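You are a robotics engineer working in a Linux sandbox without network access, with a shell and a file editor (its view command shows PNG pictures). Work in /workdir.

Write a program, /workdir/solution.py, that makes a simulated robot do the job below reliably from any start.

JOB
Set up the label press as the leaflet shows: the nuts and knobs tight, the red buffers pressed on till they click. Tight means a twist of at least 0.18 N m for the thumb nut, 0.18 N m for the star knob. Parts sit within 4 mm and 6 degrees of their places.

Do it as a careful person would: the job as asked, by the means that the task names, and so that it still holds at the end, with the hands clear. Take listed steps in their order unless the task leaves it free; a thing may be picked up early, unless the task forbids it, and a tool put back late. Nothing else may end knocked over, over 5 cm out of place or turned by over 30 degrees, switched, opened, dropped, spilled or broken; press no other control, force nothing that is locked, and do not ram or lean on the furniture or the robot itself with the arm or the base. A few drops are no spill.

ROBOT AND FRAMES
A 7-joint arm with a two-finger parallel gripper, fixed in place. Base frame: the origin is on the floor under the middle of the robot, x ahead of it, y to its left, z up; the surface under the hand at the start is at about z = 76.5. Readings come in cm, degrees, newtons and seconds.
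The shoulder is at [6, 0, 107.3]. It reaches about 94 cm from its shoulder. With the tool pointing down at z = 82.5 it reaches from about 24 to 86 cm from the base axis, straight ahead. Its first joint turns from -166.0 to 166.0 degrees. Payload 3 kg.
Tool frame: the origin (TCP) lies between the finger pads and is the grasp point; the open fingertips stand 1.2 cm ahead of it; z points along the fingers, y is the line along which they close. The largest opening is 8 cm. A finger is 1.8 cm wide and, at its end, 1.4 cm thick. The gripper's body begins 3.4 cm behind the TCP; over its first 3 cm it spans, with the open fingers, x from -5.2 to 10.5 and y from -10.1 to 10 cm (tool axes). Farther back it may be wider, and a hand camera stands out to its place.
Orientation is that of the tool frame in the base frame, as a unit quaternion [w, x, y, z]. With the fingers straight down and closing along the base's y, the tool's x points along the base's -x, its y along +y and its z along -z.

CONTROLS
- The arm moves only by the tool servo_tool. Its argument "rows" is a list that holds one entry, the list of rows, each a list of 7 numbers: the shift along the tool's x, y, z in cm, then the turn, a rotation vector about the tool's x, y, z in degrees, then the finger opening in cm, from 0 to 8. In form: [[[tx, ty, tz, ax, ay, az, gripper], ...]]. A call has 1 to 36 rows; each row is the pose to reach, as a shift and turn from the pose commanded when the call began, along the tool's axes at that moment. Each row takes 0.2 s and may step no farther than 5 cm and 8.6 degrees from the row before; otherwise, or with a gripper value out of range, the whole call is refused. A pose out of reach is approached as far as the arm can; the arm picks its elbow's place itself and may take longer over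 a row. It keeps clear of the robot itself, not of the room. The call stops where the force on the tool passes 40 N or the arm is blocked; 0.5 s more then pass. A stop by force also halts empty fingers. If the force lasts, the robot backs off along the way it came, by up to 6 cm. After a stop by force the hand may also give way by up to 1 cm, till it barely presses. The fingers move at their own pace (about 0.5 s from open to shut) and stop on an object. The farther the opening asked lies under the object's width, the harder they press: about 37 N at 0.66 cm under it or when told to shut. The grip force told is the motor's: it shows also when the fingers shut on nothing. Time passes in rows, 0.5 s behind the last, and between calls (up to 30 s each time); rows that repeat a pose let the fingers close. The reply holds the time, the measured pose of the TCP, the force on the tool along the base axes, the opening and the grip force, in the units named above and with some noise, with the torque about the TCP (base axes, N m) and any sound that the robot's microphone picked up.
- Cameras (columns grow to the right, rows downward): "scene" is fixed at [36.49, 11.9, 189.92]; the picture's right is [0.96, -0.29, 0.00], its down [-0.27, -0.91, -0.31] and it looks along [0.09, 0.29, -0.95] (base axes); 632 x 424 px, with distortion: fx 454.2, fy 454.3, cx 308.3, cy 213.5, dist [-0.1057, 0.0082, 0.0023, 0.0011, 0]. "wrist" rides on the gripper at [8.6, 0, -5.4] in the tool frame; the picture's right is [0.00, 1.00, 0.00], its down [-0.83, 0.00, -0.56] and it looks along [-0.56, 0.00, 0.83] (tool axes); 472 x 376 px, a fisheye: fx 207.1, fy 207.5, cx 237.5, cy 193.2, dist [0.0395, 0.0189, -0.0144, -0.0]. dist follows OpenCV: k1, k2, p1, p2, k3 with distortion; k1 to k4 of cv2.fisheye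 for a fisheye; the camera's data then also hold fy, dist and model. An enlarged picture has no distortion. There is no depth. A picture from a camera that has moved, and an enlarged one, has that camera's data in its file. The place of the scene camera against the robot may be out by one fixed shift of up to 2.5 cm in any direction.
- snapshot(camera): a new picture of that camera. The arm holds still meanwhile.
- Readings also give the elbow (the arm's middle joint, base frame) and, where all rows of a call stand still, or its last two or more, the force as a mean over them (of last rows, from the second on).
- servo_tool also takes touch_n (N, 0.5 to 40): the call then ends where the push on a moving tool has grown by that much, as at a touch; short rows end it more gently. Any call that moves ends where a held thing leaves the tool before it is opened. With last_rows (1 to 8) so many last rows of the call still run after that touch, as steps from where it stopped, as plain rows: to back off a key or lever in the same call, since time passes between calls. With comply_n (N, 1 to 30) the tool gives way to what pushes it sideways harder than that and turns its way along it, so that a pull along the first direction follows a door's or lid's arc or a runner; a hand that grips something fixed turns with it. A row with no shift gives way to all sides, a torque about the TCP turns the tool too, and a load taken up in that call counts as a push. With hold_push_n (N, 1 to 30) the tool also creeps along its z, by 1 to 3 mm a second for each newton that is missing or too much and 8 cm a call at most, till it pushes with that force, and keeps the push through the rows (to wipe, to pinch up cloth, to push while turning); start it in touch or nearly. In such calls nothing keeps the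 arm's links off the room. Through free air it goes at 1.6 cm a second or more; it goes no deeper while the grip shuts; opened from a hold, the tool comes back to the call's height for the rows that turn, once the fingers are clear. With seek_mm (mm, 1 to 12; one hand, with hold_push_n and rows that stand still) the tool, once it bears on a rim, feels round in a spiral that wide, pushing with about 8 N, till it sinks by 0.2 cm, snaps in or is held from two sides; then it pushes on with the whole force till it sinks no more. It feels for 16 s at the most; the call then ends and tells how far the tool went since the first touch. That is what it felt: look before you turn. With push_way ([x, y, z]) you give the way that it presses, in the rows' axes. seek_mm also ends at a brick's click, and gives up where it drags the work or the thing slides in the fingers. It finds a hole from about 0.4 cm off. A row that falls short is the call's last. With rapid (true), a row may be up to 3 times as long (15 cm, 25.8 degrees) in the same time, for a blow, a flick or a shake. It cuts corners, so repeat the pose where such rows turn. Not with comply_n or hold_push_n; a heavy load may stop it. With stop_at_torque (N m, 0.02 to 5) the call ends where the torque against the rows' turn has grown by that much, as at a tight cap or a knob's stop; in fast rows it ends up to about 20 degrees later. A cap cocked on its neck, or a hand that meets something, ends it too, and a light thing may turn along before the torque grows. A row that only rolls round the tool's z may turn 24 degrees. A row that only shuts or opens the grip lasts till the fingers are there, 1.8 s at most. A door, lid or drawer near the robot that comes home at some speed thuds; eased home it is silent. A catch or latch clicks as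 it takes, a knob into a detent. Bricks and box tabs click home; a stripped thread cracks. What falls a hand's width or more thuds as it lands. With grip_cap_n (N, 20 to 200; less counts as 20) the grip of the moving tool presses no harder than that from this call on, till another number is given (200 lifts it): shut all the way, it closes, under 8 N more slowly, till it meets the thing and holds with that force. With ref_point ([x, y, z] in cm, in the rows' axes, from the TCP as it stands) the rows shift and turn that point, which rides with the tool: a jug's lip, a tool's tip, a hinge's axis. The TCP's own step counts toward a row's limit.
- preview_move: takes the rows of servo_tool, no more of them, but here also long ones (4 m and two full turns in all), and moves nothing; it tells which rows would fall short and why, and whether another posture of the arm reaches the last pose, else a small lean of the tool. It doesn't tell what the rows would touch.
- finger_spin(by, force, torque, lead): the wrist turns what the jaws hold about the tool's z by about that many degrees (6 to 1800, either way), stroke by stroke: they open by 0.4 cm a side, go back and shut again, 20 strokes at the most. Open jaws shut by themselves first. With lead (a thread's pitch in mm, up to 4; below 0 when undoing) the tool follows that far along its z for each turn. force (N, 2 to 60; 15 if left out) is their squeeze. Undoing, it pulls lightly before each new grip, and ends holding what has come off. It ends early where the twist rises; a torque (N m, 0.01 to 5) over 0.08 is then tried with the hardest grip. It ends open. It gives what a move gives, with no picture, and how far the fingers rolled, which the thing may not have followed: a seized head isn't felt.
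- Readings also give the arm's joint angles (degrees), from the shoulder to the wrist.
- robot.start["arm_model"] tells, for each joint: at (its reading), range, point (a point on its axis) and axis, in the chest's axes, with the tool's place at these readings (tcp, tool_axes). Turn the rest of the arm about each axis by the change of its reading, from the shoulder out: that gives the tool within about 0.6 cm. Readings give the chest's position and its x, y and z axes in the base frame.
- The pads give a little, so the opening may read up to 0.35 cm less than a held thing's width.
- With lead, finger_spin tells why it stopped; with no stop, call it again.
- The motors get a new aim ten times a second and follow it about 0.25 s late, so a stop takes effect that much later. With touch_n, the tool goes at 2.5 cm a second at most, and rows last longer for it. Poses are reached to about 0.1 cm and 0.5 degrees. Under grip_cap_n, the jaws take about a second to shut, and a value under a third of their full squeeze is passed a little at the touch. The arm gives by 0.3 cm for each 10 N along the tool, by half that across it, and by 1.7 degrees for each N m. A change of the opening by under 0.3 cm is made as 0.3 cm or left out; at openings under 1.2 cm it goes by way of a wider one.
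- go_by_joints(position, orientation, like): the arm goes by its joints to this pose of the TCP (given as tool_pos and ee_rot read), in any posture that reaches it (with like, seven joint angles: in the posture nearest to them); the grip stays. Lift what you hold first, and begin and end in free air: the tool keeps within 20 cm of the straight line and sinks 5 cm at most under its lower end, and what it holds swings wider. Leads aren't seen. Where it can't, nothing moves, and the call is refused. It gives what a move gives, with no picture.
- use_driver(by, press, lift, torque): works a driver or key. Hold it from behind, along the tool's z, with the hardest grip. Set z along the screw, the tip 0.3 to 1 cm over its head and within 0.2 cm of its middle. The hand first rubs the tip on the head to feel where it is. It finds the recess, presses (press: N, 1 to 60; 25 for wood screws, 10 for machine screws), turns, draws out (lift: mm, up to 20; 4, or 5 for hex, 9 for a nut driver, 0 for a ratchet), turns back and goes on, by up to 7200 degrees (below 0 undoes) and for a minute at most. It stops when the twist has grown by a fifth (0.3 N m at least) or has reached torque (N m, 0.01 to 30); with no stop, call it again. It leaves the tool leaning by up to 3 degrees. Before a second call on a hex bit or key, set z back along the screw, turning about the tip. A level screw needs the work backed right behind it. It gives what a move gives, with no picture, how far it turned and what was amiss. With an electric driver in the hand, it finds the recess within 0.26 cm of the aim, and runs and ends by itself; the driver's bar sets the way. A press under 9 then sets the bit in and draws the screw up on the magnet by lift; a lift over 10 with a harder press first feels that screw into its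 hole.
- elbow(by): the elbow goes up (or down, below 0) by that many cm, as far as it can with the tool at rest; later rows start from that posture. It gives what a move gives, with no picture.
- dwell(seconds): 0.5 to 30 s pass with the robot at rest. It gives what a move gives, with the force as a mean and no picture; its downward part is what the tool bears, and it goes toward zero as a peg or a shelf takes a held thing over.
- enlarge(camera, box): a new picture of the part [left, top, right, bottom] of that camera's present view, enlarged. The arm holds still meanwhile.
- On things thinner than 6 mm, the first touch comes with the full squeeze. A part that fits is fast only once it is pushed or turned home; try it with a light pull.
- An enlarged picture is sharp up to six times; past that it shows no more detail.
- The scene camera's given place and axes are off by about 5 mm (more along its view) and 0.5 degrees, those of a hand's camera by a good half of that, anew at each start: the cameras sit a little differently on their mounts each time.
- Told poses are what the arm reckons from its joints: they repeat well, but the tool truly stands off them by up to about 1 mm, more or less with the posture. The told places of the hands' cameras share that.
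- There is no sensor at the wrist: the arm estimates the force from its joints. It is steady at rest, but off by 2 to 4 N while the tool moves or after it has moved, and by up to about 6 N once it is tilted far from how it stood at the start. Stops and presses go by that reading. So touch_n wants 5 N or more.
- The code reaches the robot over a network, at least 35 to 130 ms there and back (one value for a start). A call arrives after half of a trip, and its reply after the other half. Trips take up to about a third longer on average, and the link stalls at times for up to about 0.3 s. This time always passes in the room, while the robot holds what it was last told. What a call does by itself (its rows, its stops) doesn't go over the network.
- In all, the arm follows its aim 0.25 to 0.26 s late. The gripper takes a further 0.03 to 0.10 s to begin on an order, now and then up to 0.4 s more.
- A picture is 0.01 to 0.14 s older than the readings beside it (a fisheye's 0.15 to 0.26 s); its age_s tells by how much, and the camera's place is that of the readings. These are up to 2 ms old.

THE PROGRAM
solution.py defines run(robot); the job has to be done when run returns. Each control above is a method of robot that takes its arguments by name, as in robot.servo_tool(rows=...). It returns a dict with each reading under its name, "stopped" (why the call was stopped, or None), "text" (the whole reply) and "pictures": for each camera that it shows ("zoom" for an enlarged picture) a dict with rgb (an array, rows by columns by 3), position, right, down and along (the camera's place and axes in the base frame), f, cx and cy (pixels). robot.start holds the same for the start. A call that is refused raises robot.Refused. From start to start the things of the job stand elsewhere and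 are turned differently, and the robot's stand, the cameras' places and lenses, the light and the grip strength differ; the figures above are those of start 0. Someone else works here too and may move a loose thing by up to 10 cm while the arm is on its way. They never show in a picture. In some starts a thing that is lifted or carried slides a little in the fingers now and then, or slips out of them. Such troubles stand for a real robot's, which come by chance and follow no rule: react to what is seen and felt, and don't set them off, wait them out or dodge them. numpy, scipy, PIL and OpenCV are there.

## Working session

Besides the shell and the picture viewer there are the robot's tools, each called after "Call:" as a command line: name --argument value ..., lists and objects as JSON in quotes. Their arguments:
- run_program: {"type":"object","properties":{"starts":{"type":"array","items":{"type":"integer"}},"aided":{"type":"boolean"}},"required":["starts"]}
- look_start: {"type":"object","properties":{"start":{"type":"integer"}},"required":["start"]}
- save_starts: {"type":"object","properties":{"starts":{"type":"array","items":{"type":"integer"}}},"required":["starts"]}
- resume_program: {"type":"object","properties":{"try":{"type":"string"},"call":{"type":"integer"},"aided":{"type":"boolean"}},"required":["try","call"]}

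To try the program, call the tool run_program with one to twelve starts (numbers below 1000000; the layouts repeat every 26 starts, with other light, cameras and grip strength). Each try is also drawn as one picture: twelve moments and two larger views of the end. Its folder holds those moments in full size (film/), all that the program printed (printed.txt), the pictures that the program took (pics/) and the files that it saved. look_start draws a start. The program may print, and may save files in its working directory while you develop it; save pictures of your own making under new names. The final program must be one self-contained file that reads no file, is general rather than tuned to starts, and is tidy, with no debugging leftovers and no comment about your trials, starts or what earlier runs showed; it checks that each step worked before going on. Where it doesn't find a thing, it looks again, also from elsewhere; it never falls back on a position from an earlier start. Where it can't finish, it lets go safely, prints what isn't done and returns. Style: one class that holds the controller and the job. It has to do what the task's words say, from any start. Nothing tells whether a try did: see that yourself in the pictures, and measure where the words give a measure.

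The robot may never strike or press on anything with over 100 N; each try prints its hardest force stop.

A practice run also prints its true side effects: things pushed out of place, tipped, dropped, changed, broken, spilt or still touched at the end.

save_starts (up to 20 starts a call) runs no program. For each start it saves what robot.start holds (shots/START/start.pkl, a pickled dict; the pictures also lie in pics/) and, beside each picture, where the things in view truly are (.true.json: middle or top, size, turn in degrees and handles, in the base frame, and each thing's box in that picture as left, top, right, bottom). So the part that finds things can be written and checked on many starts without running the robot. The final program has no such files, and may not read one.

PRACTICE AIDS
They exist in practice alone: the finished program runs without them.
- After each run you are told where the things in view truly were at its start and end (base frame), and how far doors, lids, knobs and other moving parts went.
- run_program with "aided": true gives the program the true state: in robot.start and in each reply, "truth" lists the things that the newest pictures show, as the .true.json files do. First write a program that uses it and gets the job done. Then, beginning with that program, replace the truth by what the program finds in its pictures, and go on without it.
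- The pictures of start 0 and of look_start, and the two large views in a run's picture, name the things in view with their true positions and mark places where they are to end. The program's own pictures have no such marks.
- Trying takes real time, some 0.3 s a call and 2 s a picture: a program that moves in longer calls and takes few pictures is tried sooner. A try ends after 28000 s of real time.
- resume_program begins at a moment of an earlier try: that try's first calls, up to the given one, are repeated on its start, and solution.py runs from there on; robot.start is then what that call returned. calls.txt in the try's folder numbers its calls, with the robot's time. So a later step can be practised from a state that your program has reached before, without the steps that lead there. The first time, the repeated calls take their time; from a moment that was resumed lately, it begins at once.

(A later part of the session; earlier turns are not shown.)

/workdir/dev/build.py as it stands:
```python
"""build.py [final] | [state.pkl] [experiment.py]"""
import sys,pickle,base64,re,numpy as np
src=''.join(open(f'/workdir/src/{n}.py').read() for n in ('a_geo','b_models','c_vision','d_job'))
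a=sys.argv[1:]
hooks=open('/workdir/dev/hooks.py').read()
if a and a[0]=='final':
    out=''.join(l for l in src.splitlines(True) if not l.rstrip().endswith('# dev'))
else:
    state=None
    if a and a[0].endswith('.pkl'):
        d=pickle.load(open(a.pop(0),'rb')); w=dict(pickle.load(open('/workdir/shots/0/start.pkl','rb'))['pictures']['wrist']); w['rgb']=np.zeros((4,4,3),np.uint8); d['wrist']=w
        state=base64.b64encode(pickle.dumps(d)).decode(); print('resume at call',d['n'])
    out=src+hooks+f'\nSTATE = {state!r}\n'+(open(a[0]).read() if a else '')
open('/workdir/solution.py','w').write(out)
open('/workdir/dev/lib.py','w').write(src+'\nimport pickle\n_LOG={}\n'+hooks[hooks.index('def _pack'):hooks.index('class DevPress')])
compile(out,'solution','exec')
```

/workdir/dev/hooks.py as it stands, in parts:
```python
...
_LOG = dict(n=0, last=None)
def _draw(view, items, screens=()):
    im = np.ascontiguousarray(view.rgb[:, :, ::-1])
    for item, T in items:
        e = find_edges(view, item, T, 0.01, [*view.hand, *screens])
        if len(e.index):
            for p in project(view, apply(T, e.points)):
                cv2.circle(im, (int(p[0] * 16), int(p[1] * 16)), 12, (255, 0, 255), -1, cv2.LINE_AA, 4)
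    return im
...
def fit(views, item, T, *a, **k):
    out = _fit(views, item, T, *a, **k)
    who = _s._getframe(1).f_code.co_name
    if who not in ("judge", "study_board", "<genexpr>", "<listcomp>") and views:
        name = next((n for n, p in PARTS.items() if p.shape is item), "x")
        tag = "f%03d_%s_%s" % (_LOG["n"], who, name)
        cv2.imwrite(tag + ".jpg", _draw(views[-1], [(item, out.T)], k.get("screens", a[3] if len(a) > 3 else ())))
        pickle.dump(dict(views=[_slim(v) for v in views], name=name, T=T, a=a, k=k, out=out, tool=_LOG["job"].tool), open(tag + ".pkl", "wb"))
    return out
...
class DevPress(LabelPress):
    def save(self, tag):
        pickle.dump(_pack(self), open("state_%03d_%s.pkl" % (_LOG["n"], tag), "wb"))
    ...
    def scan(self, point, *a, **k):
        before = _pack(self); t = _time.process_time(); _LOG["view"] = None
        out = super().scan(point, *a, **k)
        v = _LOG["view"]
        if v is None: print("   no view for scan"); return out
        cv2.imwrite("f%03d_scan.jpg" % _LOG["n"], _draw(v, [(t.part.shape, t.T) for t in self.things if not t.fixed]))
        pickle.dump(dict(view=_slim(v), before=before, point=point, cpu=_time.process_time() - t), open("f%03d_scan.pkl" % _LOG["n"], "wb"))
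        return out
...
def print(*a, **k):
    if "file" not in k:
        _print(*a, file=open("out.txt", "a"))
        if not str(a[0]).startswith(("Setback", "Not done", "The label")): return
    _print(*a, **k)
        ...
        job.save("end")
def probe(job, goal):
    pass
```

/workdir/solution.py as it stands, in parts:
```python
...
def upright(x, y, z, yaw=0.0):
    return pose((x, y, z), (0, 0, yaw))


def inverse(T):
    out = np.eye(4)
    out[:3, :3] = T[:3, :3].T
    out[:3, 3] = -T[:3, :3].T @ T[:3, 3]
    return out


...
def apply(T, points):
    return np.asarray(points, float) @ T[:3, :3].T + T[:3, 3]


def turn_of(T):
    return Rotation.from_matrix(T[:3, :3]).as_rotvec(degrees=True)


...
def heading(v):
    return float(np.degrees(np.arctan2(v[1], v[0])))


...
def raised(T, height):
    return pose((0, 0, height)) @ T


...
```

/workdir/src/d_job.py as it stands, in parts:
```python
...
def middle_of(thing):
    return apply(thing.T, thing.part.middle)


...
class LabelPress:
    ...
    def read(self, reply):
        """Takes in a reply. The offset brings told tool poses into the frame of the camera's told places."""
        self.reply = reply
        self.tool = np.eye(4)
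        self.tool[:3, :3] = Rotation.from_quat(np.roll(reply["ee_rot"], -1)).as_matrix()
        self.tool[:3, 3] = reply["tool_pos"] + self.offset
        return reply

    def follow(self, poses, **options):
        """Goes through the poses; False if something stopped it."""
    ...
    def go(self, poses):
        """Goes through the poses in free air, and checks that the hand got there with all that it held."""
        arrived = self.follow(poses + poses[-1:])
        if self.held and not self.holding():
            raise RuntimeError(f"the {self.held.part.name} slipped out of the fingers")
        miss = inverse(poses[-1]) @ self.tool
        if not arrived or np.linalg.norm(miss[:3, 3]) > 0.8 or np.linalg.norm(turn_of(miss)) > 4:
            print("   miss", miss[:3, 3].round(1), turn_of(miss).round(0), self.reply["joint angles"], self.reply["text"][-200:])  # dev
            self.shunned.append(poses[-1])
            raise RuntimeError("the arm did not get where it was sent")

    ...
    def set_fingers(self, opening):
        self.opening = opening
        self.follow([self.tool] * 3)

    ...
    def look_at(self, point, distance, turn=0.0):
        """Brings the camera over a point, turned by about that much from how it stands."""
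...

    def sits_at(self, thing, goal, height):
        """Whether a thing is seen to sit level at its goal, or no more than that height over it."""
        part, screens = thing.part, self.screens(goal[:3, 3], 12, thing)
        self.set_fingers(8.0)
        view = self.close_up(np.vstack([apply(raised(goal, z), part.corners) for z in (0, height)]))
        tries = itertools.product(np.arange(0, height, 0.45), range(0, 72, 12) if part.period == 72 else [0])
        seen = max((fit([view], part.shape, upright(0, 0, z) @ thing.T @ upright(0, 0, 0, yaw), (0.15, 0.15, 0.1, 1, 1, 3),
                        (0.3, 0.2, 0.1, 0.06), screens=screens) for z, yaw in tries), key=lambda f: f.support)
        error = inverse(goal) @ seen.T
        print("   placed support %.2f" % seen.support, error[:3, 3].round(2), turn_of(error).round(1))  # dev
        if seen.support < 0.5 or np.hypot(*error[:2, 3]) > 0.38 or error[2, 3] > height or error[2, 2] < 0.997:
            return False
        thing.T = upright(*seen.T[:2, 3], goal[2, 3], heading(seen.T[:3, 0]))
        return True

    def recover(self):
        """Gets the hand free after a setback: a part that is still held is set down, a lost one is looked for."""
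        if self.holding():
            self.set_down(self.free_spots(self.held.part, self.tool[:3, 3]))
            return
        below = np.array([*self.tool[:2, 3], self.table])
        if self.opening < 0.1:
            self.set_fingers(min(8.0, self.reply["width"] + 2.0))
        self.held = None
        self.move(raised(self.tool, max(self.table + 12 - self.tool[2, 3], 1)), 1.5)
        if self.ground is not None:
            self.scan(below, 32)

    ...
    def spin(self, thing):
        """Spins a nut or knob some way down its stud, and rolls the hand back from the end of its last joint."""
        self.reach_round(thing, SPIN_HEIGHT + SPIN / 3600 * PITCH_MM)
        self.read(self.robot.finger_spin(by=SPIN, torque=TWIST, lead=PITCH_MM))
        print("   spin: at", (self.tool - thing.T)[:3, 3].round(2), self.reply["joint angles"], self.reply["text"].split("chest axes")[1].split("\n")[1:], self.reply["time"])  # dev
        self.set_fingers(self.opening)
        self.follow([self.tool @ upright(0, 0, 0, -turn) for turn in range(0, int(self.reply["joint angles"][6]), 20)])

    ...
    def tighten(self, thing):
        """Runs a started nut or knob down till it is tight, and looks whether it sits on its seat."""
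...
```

```bash
cd /workdir; python3 - <<'EOF'
p='src/d_job.py'; s=open(p).read()
s=s.replace('''        self.follow([self.tool @ upright(0, 0, 0, -turn) for turn in range(0, int(self.reply["joint angles"][6]), 20)])''',
'''        self.follow([self.tool @ upright(0, 0, 0, -turn) for turn in np.arange(0, self.reply["joint angles"][6], 8)])''')
a=s.index('    def sits_at(self, thing, goal, height):'); b=s.index('    def recover(self):')
s=s[:a]+'''    def sits_at(self, thing, goal, height):
        """Whether a thing is seen to sit level at its goal, or no more than that height over it."""
        part, screens = thing.part, self.screens(goal[:3, 3], 12, thing)
        yaws = range(0, 72, 12) if part.name == "knob" else [0]
        starts = [thing.T @ upright(0, 0, z, yaw) for z in np.arange(0, height, 0.45) for yaw in yaws]
        self.set_fingers(8.0)
        for again in (False, True, True):
            if again:
                self.look_at(middle_of(thing), 18, 90)
            view = self.close_up(np.vstack([apply(raised(goal, z), part.corners) for z in (0, height)]))
            seen = max((fit([view], part.shape, T, (0.15, 0.15, 0.1, 1, 1, 3), (0.3, 0.2, 0.1, 0.06), screens=screens)
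                        for T in starts), key=lambda fitted: fitted.support)
            error = inverse(goal) @ seen.T
            print("   placed support %.2f" % seen.support, error[:3, 3].round(2), turn_of(error).round(1))  # dev
            if seen.support > 0.55 and np.hypot(*error[:2, 3]) < 0.38 and error[2, 3] < height and error[2, 2] > 0.997:
                thing.T = upright(*seen.T[:2, 3], goal[2, 3], heading(seen.T[:3, 0]))
                return True
        return False

'''+s[b:]
open(p,'w').write(s)
p='dev/hooks.py'; s=open(p).read()
s=s.replace('tool=_LOG["job"].tool)','tool=_LOG["job"].tool, truth=_LOG.get("truth"))').replace('point=point, cpu','truth=_LOG.get("truth"), point=point, cpu')
s=s.replace('''    def recover(self):''','''    def tighten(self, *a):
        print("TIGHTEN", self.done, "t", self.reply["time"], "call", _LOG["n"])
        self.save("tighten%d" % self.done)
        return super().tighten(*a)
    def sits_at(self, thing, *a):
        out = super().sits_at(thing, *a)
        v = _LOG["view"]
        cv2.imwrite("f%03d_sits_%s.jpg" % (_LOG["n"], thing.part.name), _draw(v, [(thing.part.shape, thing.T)]))
        return out
    def close_up(self, *a):
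        _LOG["view"] = super().close_up(*a)
        return _LOG["view"]
    def recover(self):''')
s=s[:s.index('def probe(job, goal)')]
open(p,'w').write(s)
EOF
sed -i 's/; print("   miss".*$//' src/d_job.py; sed -i 's/, self.reply\["joint angles"\], self.reply\["text"\]\[-200:\])  # dev/, self.reply["joint angles"], self.reply["stopped"])  # dev/' src/d_job.py; python3 dev/build.py; python3 -m pyflakes solution.py 2>/dev/null | head
```

```text
(no output)
```

Call:
run_program --starts '[26,29,32,34,38,41,28,30,36,37,39,40]' --aided true

```text
start 26: the program ran to its end; ended at 1420 s after 561 calls; force stops 0; side effects: none; picture: runs/017_start26/film.png
truly, at the start (base frame, cm): bearing block middle [61.4, 51.8, 76.0], turned 68.0 degrees; bearing strap middle [69.8, 1.9, 75.0], turned -103.0 degrees; guide peg middle [64.8, 32.5, 77.2], turned -33.0 degrees; bearing block middle [66.7, 23.2, 76.0], turned -10.0 degrees; bearing strap middle [86.8, 35.6, 75.0], turned 89.0 degrees; guide peg middle [47.4, 61.1, 77.2], turned -95.0 degrees; hinge arm middle [6.4, 70.4, 76.4], turned -52.0 degrees; label platen middle [57.2, 26.9, 75.3], turned 56.0 degrees; label screen middle [23.5, 83.1, 75.3], turned -115.0 degrees; screen clamp middle [7.3, 55.9, 75.0], turned -66.0 degrees; label squeegee middle [70.1, 15.9, 77.2], turned -149.0 degrees; sealed ink pot middle [72.2, 44.7, 76.6], turned 18.0 degrees; thumb nut middle [22.1, 38.2, 75.2], turned 50.0 degrees; rubber buffer middle [31.0, 29.9, 75.4], turned 84.0 degrees; thumb nut middle [77.6, 7.0, 75.2], turned -170.0 degrees; rubber buffer middle [45.1, 21.1, 75.4], turned 155.0 degrees
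truly, at the end (base frame, cm): bearing block middle [50.9, 45.9, 78.0], turned 135.0 degrees; bearing strap middle [50.9, 45.9, 80.0], turned -45.0 degrees; guide peg middle [41.6, 33.3, 77.8], turned -19.0 degrees; bearing block middle [38.9, 57.9, 78.0], turned -45.0 degrees; bearing strap middle [38.9, 58.0, 80.0], turned 134.0 degrees; guide peg middle [26.2, 48.7, 77.8], turned -81.0 degrees; hinge arm middle [43.1, 50.0, 79.6], turned -45.0 degrees; label screen middle [36.2, 43.2, 79.1], turned -45.0 degrees; screen clamp middle [41.5, 48.3, 80.4], turned -45.0 degrees; label squeegee middle [46.7, 32.4, 79.2], turned -135.0 degrees; sealed ink pot middle [25.5, 53.8, 78.6], turned 47.0 degrees; thumb nut middle [40.2, 59.3, 81.2], turned 66.0 degrees; thumb nut middle [52.3, 47.3, 81.3], turned -47.0 degrees; star knob middle [43.9, 45.9, 81.8], turned 20.0 degrees; star knob middle [39.0, 50.9, 81.8], turned -139.0 degrees; peg stand middle [71.4, 33.9, 75.4], turned -45.0 degrees
The label press is set up.

start 29: the program ran to its end; ended at 1547 s after 607 calls; force stops 0; side effects: none; picture: runs/017_start29/film.png
truly, at the start (base frame, cm): bearing block middle [46.0, 16.7, 76.0], turned 180.0 degrees; bearing strap middle [52.3, 22.7, 75.0], turned 132.0 degrees; guide peg middle [61.9, 43.6, 77.2], turned -113.0 degrees; bearing block middle [49.6, 8.4, 76.0], turned -72.0 degrees; bearing strap middle [80.0, 31.8, 75.0], turned -106.0 degrees; guide peg middle [45.0, 61.2, 77.2], turned 10.0 degrees; hinge arm middle [5.1, 65.4, 76.4], turned -44.0 degrees; label platen middle [61.3, 27.3, 75.3], turned -41.0 degrees; label screen middle [27.1, 81.4, 75.3], turned 71.0 degrees; screen clamp middle [-1.8, 58.0,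 75.0], turned -15.0 degrees; label squeegee middle [69.8, 2.4, 77.2], turned -156.0 degrees; sealed ink pot middle [66.4, 16.0, 76.6], turned 74.0 degrees; thumb nut middle [53.1, 49.4, 75.2], turned -59.0 degrees; rubber buffer middle [39.5, 13.8, 75.4], turned 7.0 degrees; thumb nut middle [43.2, 22.1, 75.2], turned 137.0 degrees; rubber buffer middle [74.8, 44.4, 75.4], turned -163.0 degrees
truly, at the end (base frame, cm): bearing block middle [35.3, 54.5, 78.0], turned 135.0 degrees; bearing strap middle [47.4, 42.4, 80.0], turned 135.0 degrees; guide peg middle [38.1, 29.8, 77.8], turned -84.0 degrees; bearing block middle [47.4, 42.4, 78.0], turned -45.0 degrees; bearing strap middle [35.3, 54.5, 80.0], turned -45.0 degrees; guide peg middle [22.7, 45.2, 77.8], turned 23.0 degrees; hinge arm middle [39.3, 46.7, 79.6], turned -45.0 degrees; label screen middle [32.5, 39.8, 79.1], turned -45.0 degrees; screen clamp middle [37.7, 45.1, 80.4], turned -45.0 degrees; label squeegee middle [43.2, 28.8, 79.2], turned -135.0 degrees; sealed ink pot middle [21.7, 50.4, 78.6], turned 133.0 degrees; thumb nut middle [36.7, 55.8, 81.2], turned 146.0 degrees; thumb nut middle [48.7, 43.8, 81.2], turned -156.0 degrees; star knob middle [40.2, 42.6, 81.8], turned 177.0 degrees; star knob middle [35.3, 47.6, 81.8], turned -22.0 degrees; peg stand middle [67.9, 30.4, 75.4], turned -45.0 degrees
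The label press is set up.

start 32: the program ran to its end; ended at 1513 s after 609 calls; force stops 0; side effects: none; picture: runs/017_start32/film.png
truly, at the start (base frame, cm): bearing block middle [66.4, -8.5, 76.0], turned 91.0 degrees; bearing strap middle [80.4, 28.1, 75.0], turned 152.0 degrees; guide peg middle [62.7, 40.6, 77.2], turned -126.0 degrees; bearing block middle [88.6, 32.7, 76.0], turned 131.0 degrees; bearing strap middle [57.4, 3.0, 75.0], turned 77.0 degrees; guide peg middle [77.2, 14.5, 77.2], turned 142.0 degrees; hinge arm middle [16.0, 53.8, 76.4], turned -40.0 degrees; label platen middle [66.0, 17.7, 75.3], turned -86.0 degrees; label screen middle [26.4, 69.6, 75.3], turned -37.0 degrees; screen clamp middle [2.3, 52.5, 75.0], turned -70.0 degrees; label squeegee middle [77.4, 0.9, 77.2], turned -123.0 degrees; sealed ink pot middle [71.4, 8.6, 76.6], turned -58.0 degrees; thumb nut middle [85.9, 21.7, 75.2], turned 155.0 degrees; rubber buffer middle [54.0, 10.6, 75.4], turned 164.0 degrees; thumb nut middle [64.7, 35.6, 75.2], turned 139.0 degrees; rubber buffer middle [66.0, 2.8, 75.4], turned 3.0 degrees
truly, at the end (base frame, cm): bearing block middle [54.4, 35.3, 78.0], turned 135.0 degrees; bearing strap middle [42.4, 47.3, 80.0], turned 135.0 degrees; guide peg middle [29.8, 38.1, 77.8], turned -96.0 degrees; bearing block middle [42.4, 47.4, 78.0], turned 135.0 degrees; bearing strap middle [54.5, 35.4, 80.0], turned 135.0 degrees; guide peg middle [45.2, 22.7, 77.8], turned 149.0 degrees; hinge arm middle [46.5, 39.5, 79.6], turned -45.0 degrees; label screen middle [39.6, 32.5, 79.1], turned -45.0 degrees; screen clamp middle [45.0, 37.9, 80.4], turned -45.0 degrees; label squeegee middle [50.3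, 21.8, 79.2], turned -135.0 degrees; sealed ink pot middle [28.9, 43.2, 78.6], turned 3.0 degrees; thumb nut middle [43.8, 48.7, 81.2], turned -161.0 degrees; thumb nut middle [55.8, 36.7, 81.2], turned 88.0 degrees; star knob middle [47.4, 35.4, 81.8], turned 106.0 degrees; star knob middle [42.5, 40.4, 81.8], turned -132.0 degrees; peg stand middle [74.9, 23.4, 75.4], turned -45.0 degrees
Setback: the block is not where it was
The label press is set up.

start 34: the program ran to its end; ended at 1481 s after 573 calls; force stops 0; side effects: none; picture: runs/017_start34/film.png
truly, at the start (base frame, cm): bearing block middle [85.1, 0.2, 76.0], turned -14.0 degrees; bearing strap middle [69.0, 0.5, 75.0], turned -32.0 degrees; guide peg middle [56.1, 52.5, 77.2], turned 154.0 degrees; bearing block middle [63.7, -4.2, 76.0], turned -139.0 degrees; bearing strap middle [75.0, 7.6, 75.0], turned 139.0 degrees; guide peg middle [64.7, 39.3, 77.2], turned -81.0 degrees; hinge arm middle [14.9, 52.8, 76.4], turned -45.0 degrees; label platen middle [67.9, 15.8, 75.3], turned -60.0 degrees; label screen middle [32.0, 64.5, 75.3], turned -60.0 degrees; screen clamp middle [19.9, 30.6, 75.0], turned -51.0 degrees; label squeegee middle [76.1, -2.9, 77.2], turned 94.0 degrees; sealed ink pot middle [92.4, 19.6, 76.6], turned -69.0 degrees; thumb nut middle [60.7, 5.0, 75.2], turned 108.0 degrees; rubber buffer middle [57.7, -4.8, 75.4], turned -102.0 degrees; thumb nut middle [33.5, 20.6, 75.2], turned 144.0 degrees; rubber buffer middle [82.3, 28.8, 75.4], turned 179.0 degrees
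truly, at the end (base frame, cm): bearing block middle [46.0, 43.8, 78.0], turned -45.0 degrees; bearing strap middle [46.0, 43.8, 80.0], turned -45.0 degrees; guide peg middle [33.3, 34.5, 77.8], turned 153.0 degrees; bearing block middle [58.0, 31.8, 78.0], turned -45.0 degrees; bearing strap middle [58.0, 31.8, 80.0], turned 135.0 degrees; guide peg middle [48.7, 19.2, 77.8], turned -110.0 degrees; hinge arm middle [50.1, 35.9, 79.6], turned -45.0 degrees; label screen middle [43.2, 29.0, 79.1], turned -45.0 degrees; screen clamp middle [48.5, 34.3, 80.4], turned -45.0 degrees; label squeegee middle [53.8, 18.2, 79.2], turned 45.0 degrees; sealed ink pot middle [32.5, 39.7, 78.6], turned -40.0 degrees; thumb nut middle [59.3, 33.2, 81.2], turned 129.0 degrees; thumb nut middle [47.3, 45.2, 81.2], turned 165.0 degrees; star knob middle [51.0, 31.8, 81.8], turned -169.0 degrees; star knob middle [46.1, 36.8, 81.8], turned -97.0 degrees; peg stand middle [78.5, 19.8, 75.4], turned -45.0 degrees
The label press is set up.

start 38: the program ran to its end; ended at 1539 s after 617 calls; force stops 0; side effects: none; picture: runs/017_start38/film.png
truly, at the start (base frame, cm): bearing block middle [53.1, 13.8, 76.0], turned 108.0 degrees; bearing strap middle [81.5, 10.1, 75.0], turned 88.0 degrees; guide peg middle [58.6, 51.5, 77.2], turned -17.0 degrees; bearing block middle [42.4, 18.4, 76.0], turned -115.0 degrees; bearing strap middle [79.5, -0.1, 75.0], turned 55.0 degrees; guide peg middle [76.2, 5.5, 77.2], turned 124.0 degrees; hinge arm middle [17.5, 55.5, 76.4], turned -43.0 degrees; label platen middle [69.6, 23.8, 75.3], turned -36.0 degrees; label screen middle [27.0, 78.9, 75.3], turned -15.0 degrees; screen clamp middle [15.3, 44.9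, 75.0], turned 145.0 degrees; label squeegee middle [75.9, 17.6, 77.2], turned -141.0 degrees; sealed ink pot middle [88.4, 34.3, 76.6], turned 155.0 degrees; thumb nut middle [70.8, 37.7, 75.2], turned -22.0 degrees; rubber buffer middle [61.0, 13.8, 75.4], turned -43.0 degrees; thumb nut middle [65.2, 0.7, 75.2], turned -79.0 degrees; rubber buffer middle [59.9, 20.5, 75.4], turned -59.0 degrees
truly, at the end (base frame, cm): bearing block middle [58.0, 38.9, 78.0], turned 135.0 degrees; bearing strap middle [58.0, 38.9, 80.0], turned 135.0 degrees; guide peg middle [33.3, 41.6, 77.8], turned -1.0 degrees; bearing block middle [45.9, 50.9, 78.0], turned -45.0 degrees; bearing strap middle [45.9, 50.9, 80.0], turned 135.0 degrees; guide peg middle [48.7, 26.2, 77.8], turned 154.0 degrees; hinge arm middle [50.0, 43.0, 79.6], turned -45.0 degrees; label screen middle [43.1, 36.2, 79.1], turned -45.0 degrees; screen clamp middle [48.4, 41.5, 80.4], turned 135.0 degrees; label squeegee middle [53.9, 25.3, 79.2], turned -135.0 degrees; sealed ink pot middle [32.5, 46.7, 78.6], turned -174.0 degrees; thumb nut middle [47.3, 52.3, 81.2], turned 80.0 degrees; thumb nut middle [59.3, 40.3, 81.2], turned -38.0 degrees; star knob middle [50.9, 39.0, 81.8], turned 167.0 degrees; star knob middle [46.0, 43.9, 81.8], turned 116.0 degrees; peg stand middle [78.5, 26.9, 75.4], turned -45.0 degrees
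Setback: the strap slipped out of the fingers
The label press is set up.

start 41: the program ran to its end; ended at 1400 s after 588 calls; force stops 0; side effects: none; picture: runs/017_start41/film.png
truly, at the start (base frame, cm): bearing block middle [82.4, 14.7, 76.0], turned -49.0 degrees; bearing strap middle [56.1, 19.3, 75.0], turned 158.0 degrees; guide peg middle [62.6, 42.0, 77.2], turned -89.0 degrees; bearing block middle [57.8, -5.3, 76.0], turned -120.0 degrees; bearing strap middle [65.0, 5.2, 75.0], turned 61.0 degrees; guide peg middle [68.0, 39.1, 77.2], turned -126.0 degrees; hinge arm middle [11.9, 59.5, 76.4], turned -53.0 degrees; label platen middle [63.2, 26.2, 75.3], turned -44.0 degrees; label screen middle [28.4, 78.6, 75.3], turned -148.0 degrees; screen clamp middle [4.1, 52.6, 75.0], turned -62.0 degrees; label squeegee middle [84.1, 38.5, 77.2], turned -43.0 degrees; sealed ink pot middle [60.3, 13.4, 76.6], turned -74.0 degrees; thumb nut middle [46.4, 14.3, 75.2], turned -101.0 degrees; rubber buffer middle [52.7, 0.5, 75.4], turned 97.0 degrees; thumb nut middle [72.9, 11.5, 75.2], turned 93.0 degrees; rubber buffer middle [49.3, 4.5, 75.4], turned -6.0 degrees
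truly, at the end (base frame, cm): bearing block middle [50.9, 38.9, 78.0], turned -45.0 degrees; bearing strap middle [38.9, 50.9, 80.0], turned 135.0 degrees; guide peg middle [41.6, 26.2, 77.8], turned -44.0 degrees; bearing block middle [38.9, 50.9, 78.0], turned -45.0 degrees; bearing strap middle [50.9, 38.9, 80.0], turned 135.0 degrees; guide peg middle [26.3, 41.6, 77.8], turned -96.0 degrees; hinge arm middle [43.0, 43.0, 79.6], turned -45.0 degrees; label screen middle [36.1, 36.2, 79.1], turned -45.0 degrees; screen clamp middle [41.3, 41.4, 80.4], turned -45.0 degrees; label squeegee middle [46.7, 25.3, 79.2], turned -135.0 degrees; sealed ink pot middle [25.4, 46.8, 78.6], turned -14.0 degrees; thumb nut middle [40.2, 52.3, 81.2], turned -74.0 degrees; thumb nut middle [52.3, 40.2, 81.2], turned 146.0 degrees; star knob middle [38.9, 43.9, 81.8], turned -96.0 degrees; star knob middle [43.9, 39.0, 81.8], turned -65.0 degrees; peg stand middle [71.4, 26.9, 75.4], turned -45.0 degrees
The label press is set up.

start 28: the program ran to its end; ended at 2126 s after 760 calls; force stops 1, the hardest at 44 N; side effects: none; picture: runs/017_start28/film.png
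truly, at the start (base frame, cm): bearing block middle [85.7, 27.3, 76.0], turned 41.0 degrees; bearing strap middle [69.9, -9.1, 75.0], turned 164.0 degrees; guide peg middle [81.0, 10.1, 77.2], turned -122.0 degrees; bearing block middle [70.5, 35.2, 76.0], turned -136.0 degrees; bearing strap middle [57.1, 17.6, 75.0], turned -113.0 degrees; guide peg middle [65.6, 39.4, 77.2], turned 69.0 degrees; hinge arm middle [17.7, 47.3, 76.4], turned 24.0 degrees; label platen middle [68.5, 18.3, 75.3], turned -40.0 degrees; label screen middle [27.9, 72.4, 75.3], turned 23.0 degrees; screen clamp middle [1.5, 60.4, 75.0], turned -79.0 degrees; label squeegee middle [76.2, -1.5, 77.2], turned -137.0 degrees; sealed ink pot middle [87.3, 11.6, 76.6], turned -170.0 degrees; thumb nut middle [48.9, 10.4, 75.2], turned 70.0 degrees; rubber buffer middle [53.7, 12.1, 75.4], turned -114.0 degrees; thumb nut middle [67.5, -1.6, 75.2], turned -52.0 degrees; rubber buffer middle [43.5, 7.1, 75.4], turned 23.0 degrees
truly, at the end (base frame, cm): bearing block middle [54.4, 35.3, 78.0], turned 135.0 degrees; bearing strap middle [42.5, 47.3, 80.0], turned -45.0 degrees; guide peg middle [45.2, 22.7, 77.8], turned -92.0 degrees; bearing block middle [42.4, 47.3, 78.0], turned 135.0 degrees; bearing strap middle [54.4, 35.3, 80.0], turned -45.0 degrees; guide peg middle [29.8, 38.1, 77.8], turned 98.0 degrees; hinge arm middle [46.6, 39.5, 79.6], turned -45.0 degrees; label platen middle [39.5, 32.5, 77.3], turned -45.0 degrees; label screen middle [19.8, 61.2, 75.3], turned 0.0 degrees; screen clamp middle [1.5, 60.4, 75.0], turned -79.0 degrees; label squeegee middle [76.2, -1.5, 77.2], turned -137.0 degrees; sealed ink pot middle [87.3, 11.6, 76.6], turned -170.0 degrees; thumb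 nut middle [55.8, 36.7, 81.2], turned 114.0 degrees; rubber buffer middle [39.2, 22.3, 77.4], turned -114.0 degrees; thumb nut middle [43.8, 48.7, 81.2], turned 38.0 degrees; rubber buffer middle [29.3, 32.2, 77.4], turned 66.0 degrees
Setback: the screen did not go on
Setback: the screen did not go on
Setback: the screen did not go on
Setback: the screen did not go on
Setback: the screen did not go on
Setback: the screen did not go on
Setback: the screen did not go on
Setback: the screen did not go on
Setback: the screen did not go on
Not done: screen, clamp, knob, knob, pot, squeegee

start 30: the program ran to its end; ended at 1393 s after 560 calls; force stops 0; side effects: none; picture: runs/017_start30/film.png
truly, at the start (base frame, cm): bearing block middle [53.8, 19.9, 76.0], turned -179.0 degrees; bearing strap middle [35.1, 17.6, 75.0], turned -104.0 degrees; guide peg middle [75.6, 35.9, 77.2], turned 63.0 degrees; bearing block middle [85.4, 20.6, 76.0], turned 110.0 degrees; bearing strap middle [61.9, 8.8, 75.0], turned 139.0 degrees; guide peg middle [80.2, 25.0, 77.2], turned 34.0 degrees; hinge arm middle [9.0, 61.2, 76.4], turned -57.0 degrees; label platen middle [62.5, 23.1, 75.3], turned -37.0 degrees; label screen middle [21.4, 76.0, 75.3], turned -59.0 degrees; screen clamp middle [8.5, 47.2, 75.0], turned -25.0 degrees; label squeegee middle [62.8, 42.2, 77.2], turned 103.0 degrees; sealed ink pot middle [69.1, 13.3, 76.6], turned 87.0 degrees; thumb nut middle [54.5, 9.9, 75.2], turned 15.0 degrees; rubber buffer middle [59.3, -5.9, 75.4], turned -93.0 degrees; thumb nut middle [67.5, -0.1, 75.2], turned 149.0 degrees; rubber buffer middle [77.4, 29.0, 75.4], turned 51.0 degrees
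truly, at the end (base frame, cm): bearing block middle [50.9, 38.9, 78.0], turned 135.0 degrees; bearing strap middle [38.9, 50.9, 80.0], turned -45.0 degrees; guide peg middle [41.6, 26.3, 77.8], turned 77.0 degrees; bearing block middle [38.9, 50.9, 78.0], turned 135.0 degrees; bearing strap middle [50.9, 38.9, 80.0], turned 135.0 degrees; guide peg middle [26.2, 41.6, 77.8], turned 79.0 degrees; hinge arm middle [43.1, 43.0, 79.6], turned -45.0 degrees; label screen middle [36.1, 36.2, 79.1], turned -46.0 degrees; screen clamp middle [41.5, 41.4, 80.4], turned -46.0 degrees; label squeegee middle [46.9, 25.4, 79.2], turned 46.0 degrees; sealed ink pot middle [25.4, 46.7, 78.6], turned 148.0 degrees; thumb nut middle [52.3, 40.2, 81.2], turned 49.0 degrees; thumb nut middle [40.2, 52.3, 81.2], turned -161.0 degrees; star knob middle [43.9, 38.9, 81.8], turned -52.0 degrees; star knob middle [39.0, 43.9, 81.8], turned 135.0 degrees; peg stand middle [71.4, 26.9, 75.4], turned -45.0 degrees
The label press is set up.

start 36: the program ran to its end; ended at 878 s after 375 calls; force stops 0; side effects: lp guide1 is still touched; picture: runs/017_start36/film.png
truly, at the start (base frame, cm): bearing block middle [49.6, 16.2, 76.0], turned -105.0 degrees; bearing strap middle [65.3, 9.5, 75.0], turned 39.0 degrees; guide peg middle [73.3, 12.2, 77.2], turned -34.0 degrees; bearing block middle [46.4, 58.7, 76.0], turned 178.0 degrees; bearing strap middle [60.2, 0.7, 75.0], turned -112.0 degrees; guide peg middle [51.7, 27.2, 77.2], turned -19.0 degrees; hinge arm middle [4.6, 60.0, 76.4], turned -54.0 degrees; label platen middle [59.3, 29.6, 75.3], turned -44.0 degrees; label screen middle [18.1, 80.2, 75.3], turned -36.0 degrees; screen clamp middle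 [25.8, 67.4, 75.0], turned 41.0 degrees; label squeegee middle [74.4, 38.8, 77.2], turned 19.0 degrees; sealed ink pot middle [76.2, 18.9, 76.6], turned 56.0 degrees; thumb nut middle [53.8, 20.1, 75.2], turned 31.0 degrees; rubber buffer middle [49.2, 5.7, 75.4], turned 63.0 degrees; thumb nut middle [56.0, 46.6, 75.2], turned 64.0 degrees; rubber buffer middle [66.6, 23.3, 75.4], turned -25.0 degrees
truly, at the end (base frame, cm): bearing block middle [47.4, 42.4, 78.0], turned -45.0 degrees; bearing strap middle [35.4, 54.5, 80.0], turned 135.0 degrees; guide peg middle [38.1, 29.8, 77.8], turned -4.0 degrees; bearing block middle [35.3, 54.4, 78.0], turned 135.0 degrees; bearing strap middle [47.4, 42.4, 80.0], turned -45.0 degrees; guide peg middle [7.1, 57.2, 83.8], turned -89.0 degrees; hinge arm middle [39.4, 46.5, 79.6], turned -45.0 degrees; label platen middle [32.5, 39.7, 77.3], turned -45.0 degrees; label screen middle [18.1, 80.2, 75.3], turned -36.0 degrees; screen clamp middle [25.8, 67.4, 75.0], turned 41.0 degrees; label squeegee middle [74.4, 38.8, 77.2], turned 19.0 degrees; sealed ink pot middle [76.2, 18.9, 76.6], turned 56.0 degrees; thumb nut middle [48.7, 43.8, 81.2], turned 106.0 degrees; rubber buffer middle [22.3, 39.3, 77.4], turned 124.0 degrees; thumb nut middle [36.7, 55.8, 81.2], turned -111.0 degrees; rubber buffer middle [32.2, 29.4, 77.4], turned 2.0 degrees
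Setback: the fingers met something on their way to the block
Setback: the peg slipped out of the fingers
Setback: the arm did not get where it was sent
Setback: the arm did not get where it was sent
Setback: the arm did not get where it was sent
Setback: row 1 steps farther than a row can; nothing moved
Setback: row 1 steps farther than a row can; nothing moved
Setback: row 1 steps farther than a row can; nothing moved
Setback: row 1 steps farther than a row can; nothing moved
Setback: row 1 steps farther than a row can; nothing moved
Not done: peg, screen, clamp, knob, knob, pot, squeegee

start 37: the program ran to its end; ended at 1591 s after 662 calls; force stops 0; side effects: none; picture: runs/017_start37/film.png
truly, at the start (base frame, cm): bearing block middle [60.5, 14.2, 76.0], turned 52.0 degrees; bearing strap middle [56.2, 24.5, 75.0], turned -49.0 degrees; guide peg middle [56.1, 50.7, 77.2], turned 5.0 degrees; bearing block middle [52.6, 13.7, 76.0], turned 44.0 degrees; bearing strap middle [68.7, 8.3, 75.0], turned 76.0 degrees; guide peg middle [77.2, 13.6, 77.2], turned -32.0 degrees; hinge arm middle [12.5, 61.9, 76.4], turned -11.0 degrees; label platen middle [68.8, 23.0, 75.3], turned -58.0 degrees; label screen middle [27.7, 80.3, 75.3], turned 63.0 degrees; screen clamp middle [16.1, 41.4, 75.0], turned 130.0 degrees; label squeegee middle [63.8, -1.1, 77.2], turned -127.0 degrees; sealed ink pot middle [82.2, 38.0, 76.6], turned -56.0 degrees; thumb nut middle [58.3, 6.9, 75.2], turned -124.0 degrees; rubber buffer middle [63.4, 44.7, 75.4], turned -143.0 degrees; thumb nut middle [36.2, 24.1, 75.2], turned -139.0 degrees; rubber buffer middle [80.8, 17.4, 75.4], turned 28.0 degrees
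truly, at the end (base frame, cm): bearing block middle [42.4, 54.5, 78.0], turned 135.0 degrees; bearing strap middle [54.5, 42.4, 80.0], turned -45.0 degrees; guide peg middle [29.7, 45.2, 77.8], turned 35.0 degrees; bearing block middle [54.4, 42.4, 78.0], turned 135.0 degrees; bearing strap middle [42.5, 54.5, 80.0], turned 135.0 degrees; guide peg middle [45.1, 29.8, 77.8], turned -2.0 degrees; hinge arm middle [46.6, 46.5, 79.6], turned -45.0 degrees; label screen middle [39.7, 39.7, 79.1], turned -46.0 degrees; screen clamp middle [44.9, 45.0, 80.4], turned 135.0 degrees; label squeegee middle [50.2, 28.8, 79.2], turned -135.0 degrees; sealed ink pot middle [29.0, 50.4, 78.6], turned 4.0 degrees; thumb nut middle [43.7, 55.8, 81.2], turned -59.0 degrees; thumb nut middle [55.8, 43.8, 81.2], turned -122.0 degrees; star knob middle [47.5, 42.5, 81.8], turned 18.0 degrees; star knob middle [42.5, 47.4, 81.8], turned 62.0 degrees; peg stand middle [74.9, 30.4, 75.4], turned -45.0 degrees
Setback: the leaflet was not found
Setback: the arm did not get where it was sent
The label press is set up.

start 39: the program ran to its end; ended at 1544 s after 637 calls; force stops 0; side effects: none; picture: runs/017_start39/film.png
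truly, at the start (base frame, cm): bearing block middle [49.6, 57.0, 76.0], turned 46.0 degrees; bearing strap middle [64.3, 4.0, 75.0], turned 87.0 degrees; guide peg middle [67.5, 38.1, 77.2], turned -116.0 degrees; bearing block middle [47.0, 12.6, 76.0], turned -150.0 degrees; bearing strap middle [33.6, 19.2, 75.0], turned 172.0 degrees; guide peg middle [53.7, 5.0, 77.2], turned -115.0 degrees; hinge arm middle [8.0, 61.1, 76.4], turned -45.0 degrees; label platen middle [59.5, 28.5, 75.3], turned -41.0 degrees; label screen middle [17.2, 79.3, 75.3], turned -15.0 degrees; screen clamp middle [2.8, 55.1, 75.0], turned 124.0 degrees; label squeegee middle [74.2, 43.4, 77.2], turned -149.0 degrees; sealed ink pot middle [49.5, 19.0, 76.6], turned -77.0 degrees; thumb nut middle [56.3, -2.6, 75.2], turned -171.0 degrees; rubber buffer middle [70.6, 35.8, 75.4], turned -47.0 degrees; thumb nut middle [61.1, 45.4, 75.2], turned -154.0 degrees; rubber buffer middle [52.8, 24.0, 75.4], turned 134.0 degrees
truly, at the end (base frame, cm): bearing block middle [47.4, 42.4, 78.0], turned -45.0 degrees; bearing strap middle [47.4, 42.5, 80.0], turned 135.0 degrees; guide peg middle [38.1, 29.8, 77.8], turned -101.0 degrees; bearing block middle [35.3, 54.5, 78.0], turned -45.0 degrees; bearing strap middle [35.3, 54.5, 80.0], turned 135.0 degrees; guide peg middle [22.7, 45.2, 77.8], turned -56.0 degrees; hinge arm middle [39.4, 46.6, 79.6], turned -45.0 degrees; label screen middle [32.6, 39.8, 79.1], turned -45.0 degrees; screen clamp middle [37.8, 45.1, 80.4], turned 135.0 degrees; label squeegee middle [43.2, 28.8, 79.2], turned -135.0 degrees; sealed ink pot middle [21.9, 50.4, 78.6], turned -32.0 degrees; thumb nut middle [48.7, 43.8, 81.2], turned -114.0 degrees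; thumb nut middle [36.7, 55.8, 81.2], turned 40.0 degrees; star knob middle [35.4, 47.5, 81.8], turned -96.0 degrees; star knob middle [40.3, 42.5, 81.8], turned 83.0 degrees; peg stand middle [67.9, 30.4, 75.4], turned -45.0 degrees
Setback: the platen is not where it was
Setback: the peg slipped out of the fingers
The label press is set up.

start 40: the program ran to its end; ended at 1533 s after 619 calls; force stops 0; side effects: none; picture: runs/017_start40/film.png
truly, at the start (base frame, cm): bearing block middle [40.8, 13.0, 76.0], turned -139.0 degrees; bearing strap middle [70.9, -11.1, 75.0], turned 91.0 degrees; guide peg middle [48.2, 13.0, 77.2], turned -170.0 degrees; bearing block middle [81.3, 29.1, 76.0], turned -178.0 degrees; bearing strap middle [76.2, 4.2, 75.0], turned -37.0 degrees; guide peg middle [86.2, 16.8, 77.2], turned 24.0 degrees; hinge arm middle [9.2, 58.7, 76.4], turned -41.0 degrees; label platen middle [61.8, -1.8, 75.3], turned 32.0 degrees; label screen middle [35.9, 76.2, 75.3], turned 61.0 degrees; screen clamp middle [12.6, 43.9, 75.0], turned -52.0 degrees; label squeegee middle [65.4, 17.8, 77.2], turned 56.0 degrees; sealed ink pot middle [67.7, 8.9, 76.6], turned -153.0 degrees; thumb nut middle [59.5, 50.5, 75.2], turned 29.0 degrees; rubber buffer middle [57.1, 20.6, 75.4], turned -148.0 degrees; thumb nut middle [60.7, 10.7, 75.2], turned -8.0 degrees; rubber buffer middle [76.1, 12.9, 75.4], turned -35.0 degrees
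truly, at the end (base frame, cm): bearing block middle [54.5, 35.3, 78.0], turned -45.0 degrees; bearing strap middle [54.5, 35.3, 80.0], turned 135.0 degrees; guide peg middle [45.2, 22.7, 77.8], turned -154.0 degrees; bearing block middle [42.4, 47.4, 78.0], turned -45.0 degrees; bearing strap middle [42.4, 47.3, 80.0], turned -45.0 degrees; guide peg middle [29.8, 38.0, 77.8], turned 84.0 degrees; hinge arm middle [46.6, 39.4, 79.6], turned -45.0 degrees; label screen middle [39.7, 32.6, 79.1], turned -45.0 degrees; screen clamp middle [45.1, 37.8, 80.4], turned -45.0 degrees; label squeegee middle [50.2, 21.7, 79.2], turned 45.0 degrees; sealed ink pot middle [28.9, 43.4, 78.6], turned -93.0 degrees; thumb nut middle [55.8, 36.7, 81.3], turned -89.0 degrees; thumb nut middle [43.8, 48.7, 81.2], turned 8.0 degrees; star knob middle [42.6, 40.3, 81.8], turned -95.0 degrees; star knob middle [47.5, 35.3, 81.8], turned 113.0 degrees; peg stand middle [75.0, 23.3, 75.4], turned -45.0 degrees
Setback: the block is not where it was
The label press is set up.
```

```bash
cd /workdir; echo == 28; cut -c1-200 runs/017_start28/out.txt | grep -A42 "STEP 12" | head -64; echo == 36; cut -c1-220 runs/017_start36/out.txt | grep -A50 "STEP 11" | head -60
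```

```text
== 28
STEP 12 screen t 894.9 call 369 cpu 71
  remeasured support 0.81 [ 0.01 -0.01  0.   -0.   -0.   -0.05]
  pick screen support 0.80 [ 0.14 -0.11 -0.08] tilt 0 roll -47 w 2.2 cost 0.6
   width 1.98 grip 36.4 F [1.1, -1.1, 2.4] at [0.02 0.   0.7 ]
   in hand 0.68 [-0.09 -0.06 -0.   -0.6  -0.05  0.01] | free 0.67 [-0.1  -0.04  0.03] [-0.9 -0.1  0.1] 
   over: entry 3.15 off [-0.16 -0.02]
   lowered: gap 3.20 off [0.04 0.07] [-0.1 -0.1  0.1] F [0.3, -1.8, 1.9] 
   seek: gap 3.15 off [ 0.18 -0.2 ] F [0.9, -1.4, 8.9] []
   lowered: gap 3.15 off [-0.05 -0.03] [ 0.  -0.3 -0.3] F [-1.5, -2.0, 2.8] 
   in hand 0.65 [-0.04  0.02  0.    0.03 -0.39  0.12] | free 0.66 [-0.05  0.04  0.03] [-0.2 -0.5  0.2] 
   over: entry 3.15 off [ 0.   -0.05]
   lowered: gap 3.17 off [-0.    0.04] [ 0.2 -0.  -0.2] F [-1.0, -0.8, 3.6] 
   seek: gap 3.11 off [-0.22 -0.24] F [4.4, -5.4, 10.7] []
   lowered: gap 3.15 off [ 0.1  -0.06] [0.  0.2 1.2] F [2.4, -2.3, 1.6] 
   in hand 0.66 [-0.01 -0.01  0.    0.09 -0.03  0.11] | free 0.66 [-0.02  0.    0.04] [-0.2 -0.1  0.2] 
   over: entry 3.15 off [-0.05 -0.01]
   lowered: gap 3.18 off [-0.02  0.03] [ 0.2 -0.1 -0.1] F [0.4, -1.5, 2.1] 
   seek: gap 3.16 off [-0.42  0.03] F [-0.2, -3.0, 7.9] []
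   lowered: gap 3.15 off [0.09 0.14] [ 0.1 -0.3  1. ] F [-0.7, -1.5, 1.9] 
Setback: the screen did not go on
   in hand 0.71 [-0.03  0.02 -0.   -0.02 -0.11  0.11] | free 0.71 [-0.03  0.02  0.01] [-0.1 -0.2  0.1] 
   lowered: gap -0.08 off [ 0.1  -0.03] [-0.1 -0.2 -0. ] F [1.8, -2.0, 2.7] 
STEP 12 screen t 1020.3 call 410 cpu 86
  remeasured support 0.85 [ 0.03  0.05 -0.    0.02 -0.   -0.09]
  pick screen support 0.78 [ 0.05 -0.07  0.05] tilt 0 roll 101 w 2.2 cost 0.7
   width 1.98 grip 36.0 F [1.5, -1.1, 2.6] at [-0.05  0.    0.88]
   in hand 0.64 [ 0.02 -0.02 -0.01 -0.65 -0.3   0.07] | free 0.69 [-0.02  0.04  0.1 ] [-1.5 -0.5  0.1] 
   over: entry 3.15 off [0.04 0.05]
   lowered: gap 3.09 off [-0.02  0.06] [ 0.2 -0.1 -0.3] F [0.2, -1.1, 4.4] 
   seek: gap 3.06 off [-0.4   0.09] F [-1.7, -6.3, 8.2] []
   lowered: gap 3.11 off [0.06 0.04] [-0.2 -0.   0.8] F [-0.5, -2.0, 5.0] 
   in hand 0.66 [-0.04  0.    0.    0.41 -0.3   0.11] | free 0.66 [-0.05  0.01  0.02] [ 0.3 -0.4  0.2] 
   over: entry 3.15 off [-0.01  0.01]
   lowered: gap 3.17 off [ 0.02 -0.05] [-0.3  0.4 -0.1] F [-0.6, -1.5, 3.4] 
   seek: gap 3.15 off [-0.19 -0.08] F [0.5, -2.6, 7.6] []
   lowered: gap 3.14 off [-0.2  -0.01] [-0.2  0.3 -0.2] F [0.5, -2.1, 2.3] 
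   in hand 0.65 [ 0.01  0.   -0.    0.07 -0.02  0.08] | free 0.65 [ 0.01 -0.   -0.01] [ 0.1 -0.   0.1] 
   over: entry 3.15 off [0.06 0.06]
   lowered: gap 3.14 off [-0.06 -0.01] [ 0.   0.  -0.2] F [1.0, -2.2, 3.4] 
   seek: gap 3.11 off [-0.22 -0.2 ] F [0.7, -3.0, 8.1] []
   lowered: gap 3.14 off [ 0.06 -0.05] [0.  0.  0.6] F [-1.2, -3.1, 2.9] 
Setback: the screen did not go on
   in hand 0.73 [ 0.04 -0.02  0.01  0.32  0.1   0.09] | free 0.73 [0.03 0.   0.04] [0.  0.1 0.1] 
   lowered: gap -0.05 off [0.   0.09] [-0.2 -0.1  0.2] F [-1.9, -1.8, 2.9] 
STEP 12 screen t 1156.9 call 453 cpu 100
  remeasured support 0.81 [-0.    0.03  0.    0.01 -0.    0.  ]
  pick screen support 0.77 [ 0.06 -0.04  0.04] tilt 0 roll 101 w 2.2 cost 0.6
   width 1.98 grip 35.6 F [-0.4, -1.5, 3.2] at [-0.02  0.    0.79]
   in hand 0.66 [ 0.   -0.02 -0.01 -0.69 -0.31  0.1 ] | free 0.67 [-0.01  0.01  0.04] [-1.1 -0.4  0.2] 
   over: entry 3.15 off [-0.05 -0.01]
   lowered: gap 3.13 off [0.05 0.06] [-0.2  0.3  0.3] F [0.9, -3.6, 3.5] 
   seek: gap 3.06 off [ 0.2  -0.17] F [4.4, -4.0, 10.9] []
   lowered: gap 3.12 off [-0.01 -0.12] [-0.3  0.  -0.1] F [1.4, -2.5, 2.5] 
   in hand 0.67 [-0.   -0.01  0.    0.36 -0.09  0.06] | free 0.67 [-0.01  0.02  0.04] [ 0.1 -0.2  0.1] 
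   over: entry 3.15 off [ 0.   -0.03]
   lowered: gap 3.14 off [0.05 0.01] [-0.   0.1  0.3] F [2.5, -3.3, 3.0] 
   seek: gap 3.09 off [-0.37  0.03] F [-0.8, -4.6, 12.3] []
   lowered: gap 3.12 off [0.02 0.02] [ 0.1 -0.1  0.8] F [-1.1, -2.2, 4.1] 
   in hand 0.66 [-0.02 -0.02  0.    0.15 -0.29  0.06] | free 0.66 [-0.02 -0.02  0.01] [ 0.1 -0.3  0.1] 
   over: entry 3.15 off [ 0.01 -0.02]
   lowered: gap 3.16 off [-0.05  0.04] [-0.2  0.  -0. ] F [1.5, -2.6, 2.8] 
   seek: gap 3.09 off [-0.46  0.08] F [0.1, -2.4, 10.9] []
   lowered: gap 3.18 off [0.07 0.04] [-0.3  0.1  1.2] F [-0.4, -1.5, 3.6] 
Setback: the screen did not go on
== 36
STEP 11 peg t 812.2 call 340 cpu 73
  pick peg support 0.91 [0.08 0.04 0.06] tilt 0 roll 11 w 1.5 cost 0.0
   width 1.44 grip 27.1 F [-0.7, -0.5, -1.8] at [ 0.04  0.   -0.01]
   stopped: stopped in row 16: the held thing left the tool; the commanded pose is now the measured one 833.4
Setback: the peg slipped out of the fingers
STEP 11 peg t 838.7 call 352 cpu 78
  shifting peg
  pick peg support 0.96 [ 0.02 -0.    0.01] tilt 20 roll 45 w 1.5 cost 6.2
   width 1.36 grip 27.0 F [-2.6, 0.8, 1.5] at [0.29 0.   0.92]
   miss [ 4.8  0.6 -2.4] [ 8. -4. -3.] [50.1, 23.5, 32.6, 137.2, 163.6, 41.0, -6.4] None
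Setback: the arm did not get where it was sent
   miss [ 3.6  2.7 -5.7] [ 7. -4. -3.] [61.5, 21.2, 22.2, 137.4, 163.8, 42.3, -1.7] None
Setback: the arm did not get where it was sent
   miss [  1.8  -0.2 -10.6] [ 7. -3. -3.] [77.5, 20.1, 7.2, 137.1, 163.6, 43.7, 3.9] None
Setback: the arm did not get where it was sent
Setback: row 1 steps farther than a row can; nothing moved
Setback: row 1 steps farther than a row can; nothing moved
Setback: row 1 steps farther than a row can; nothing moved
Setback: row 1 steps farther than a row can; nothing moved
Setback: row 1 steps farther than a row can; nothing moved
Not done: peg, screen, clamp, knob, knob, pot, squeegee
```

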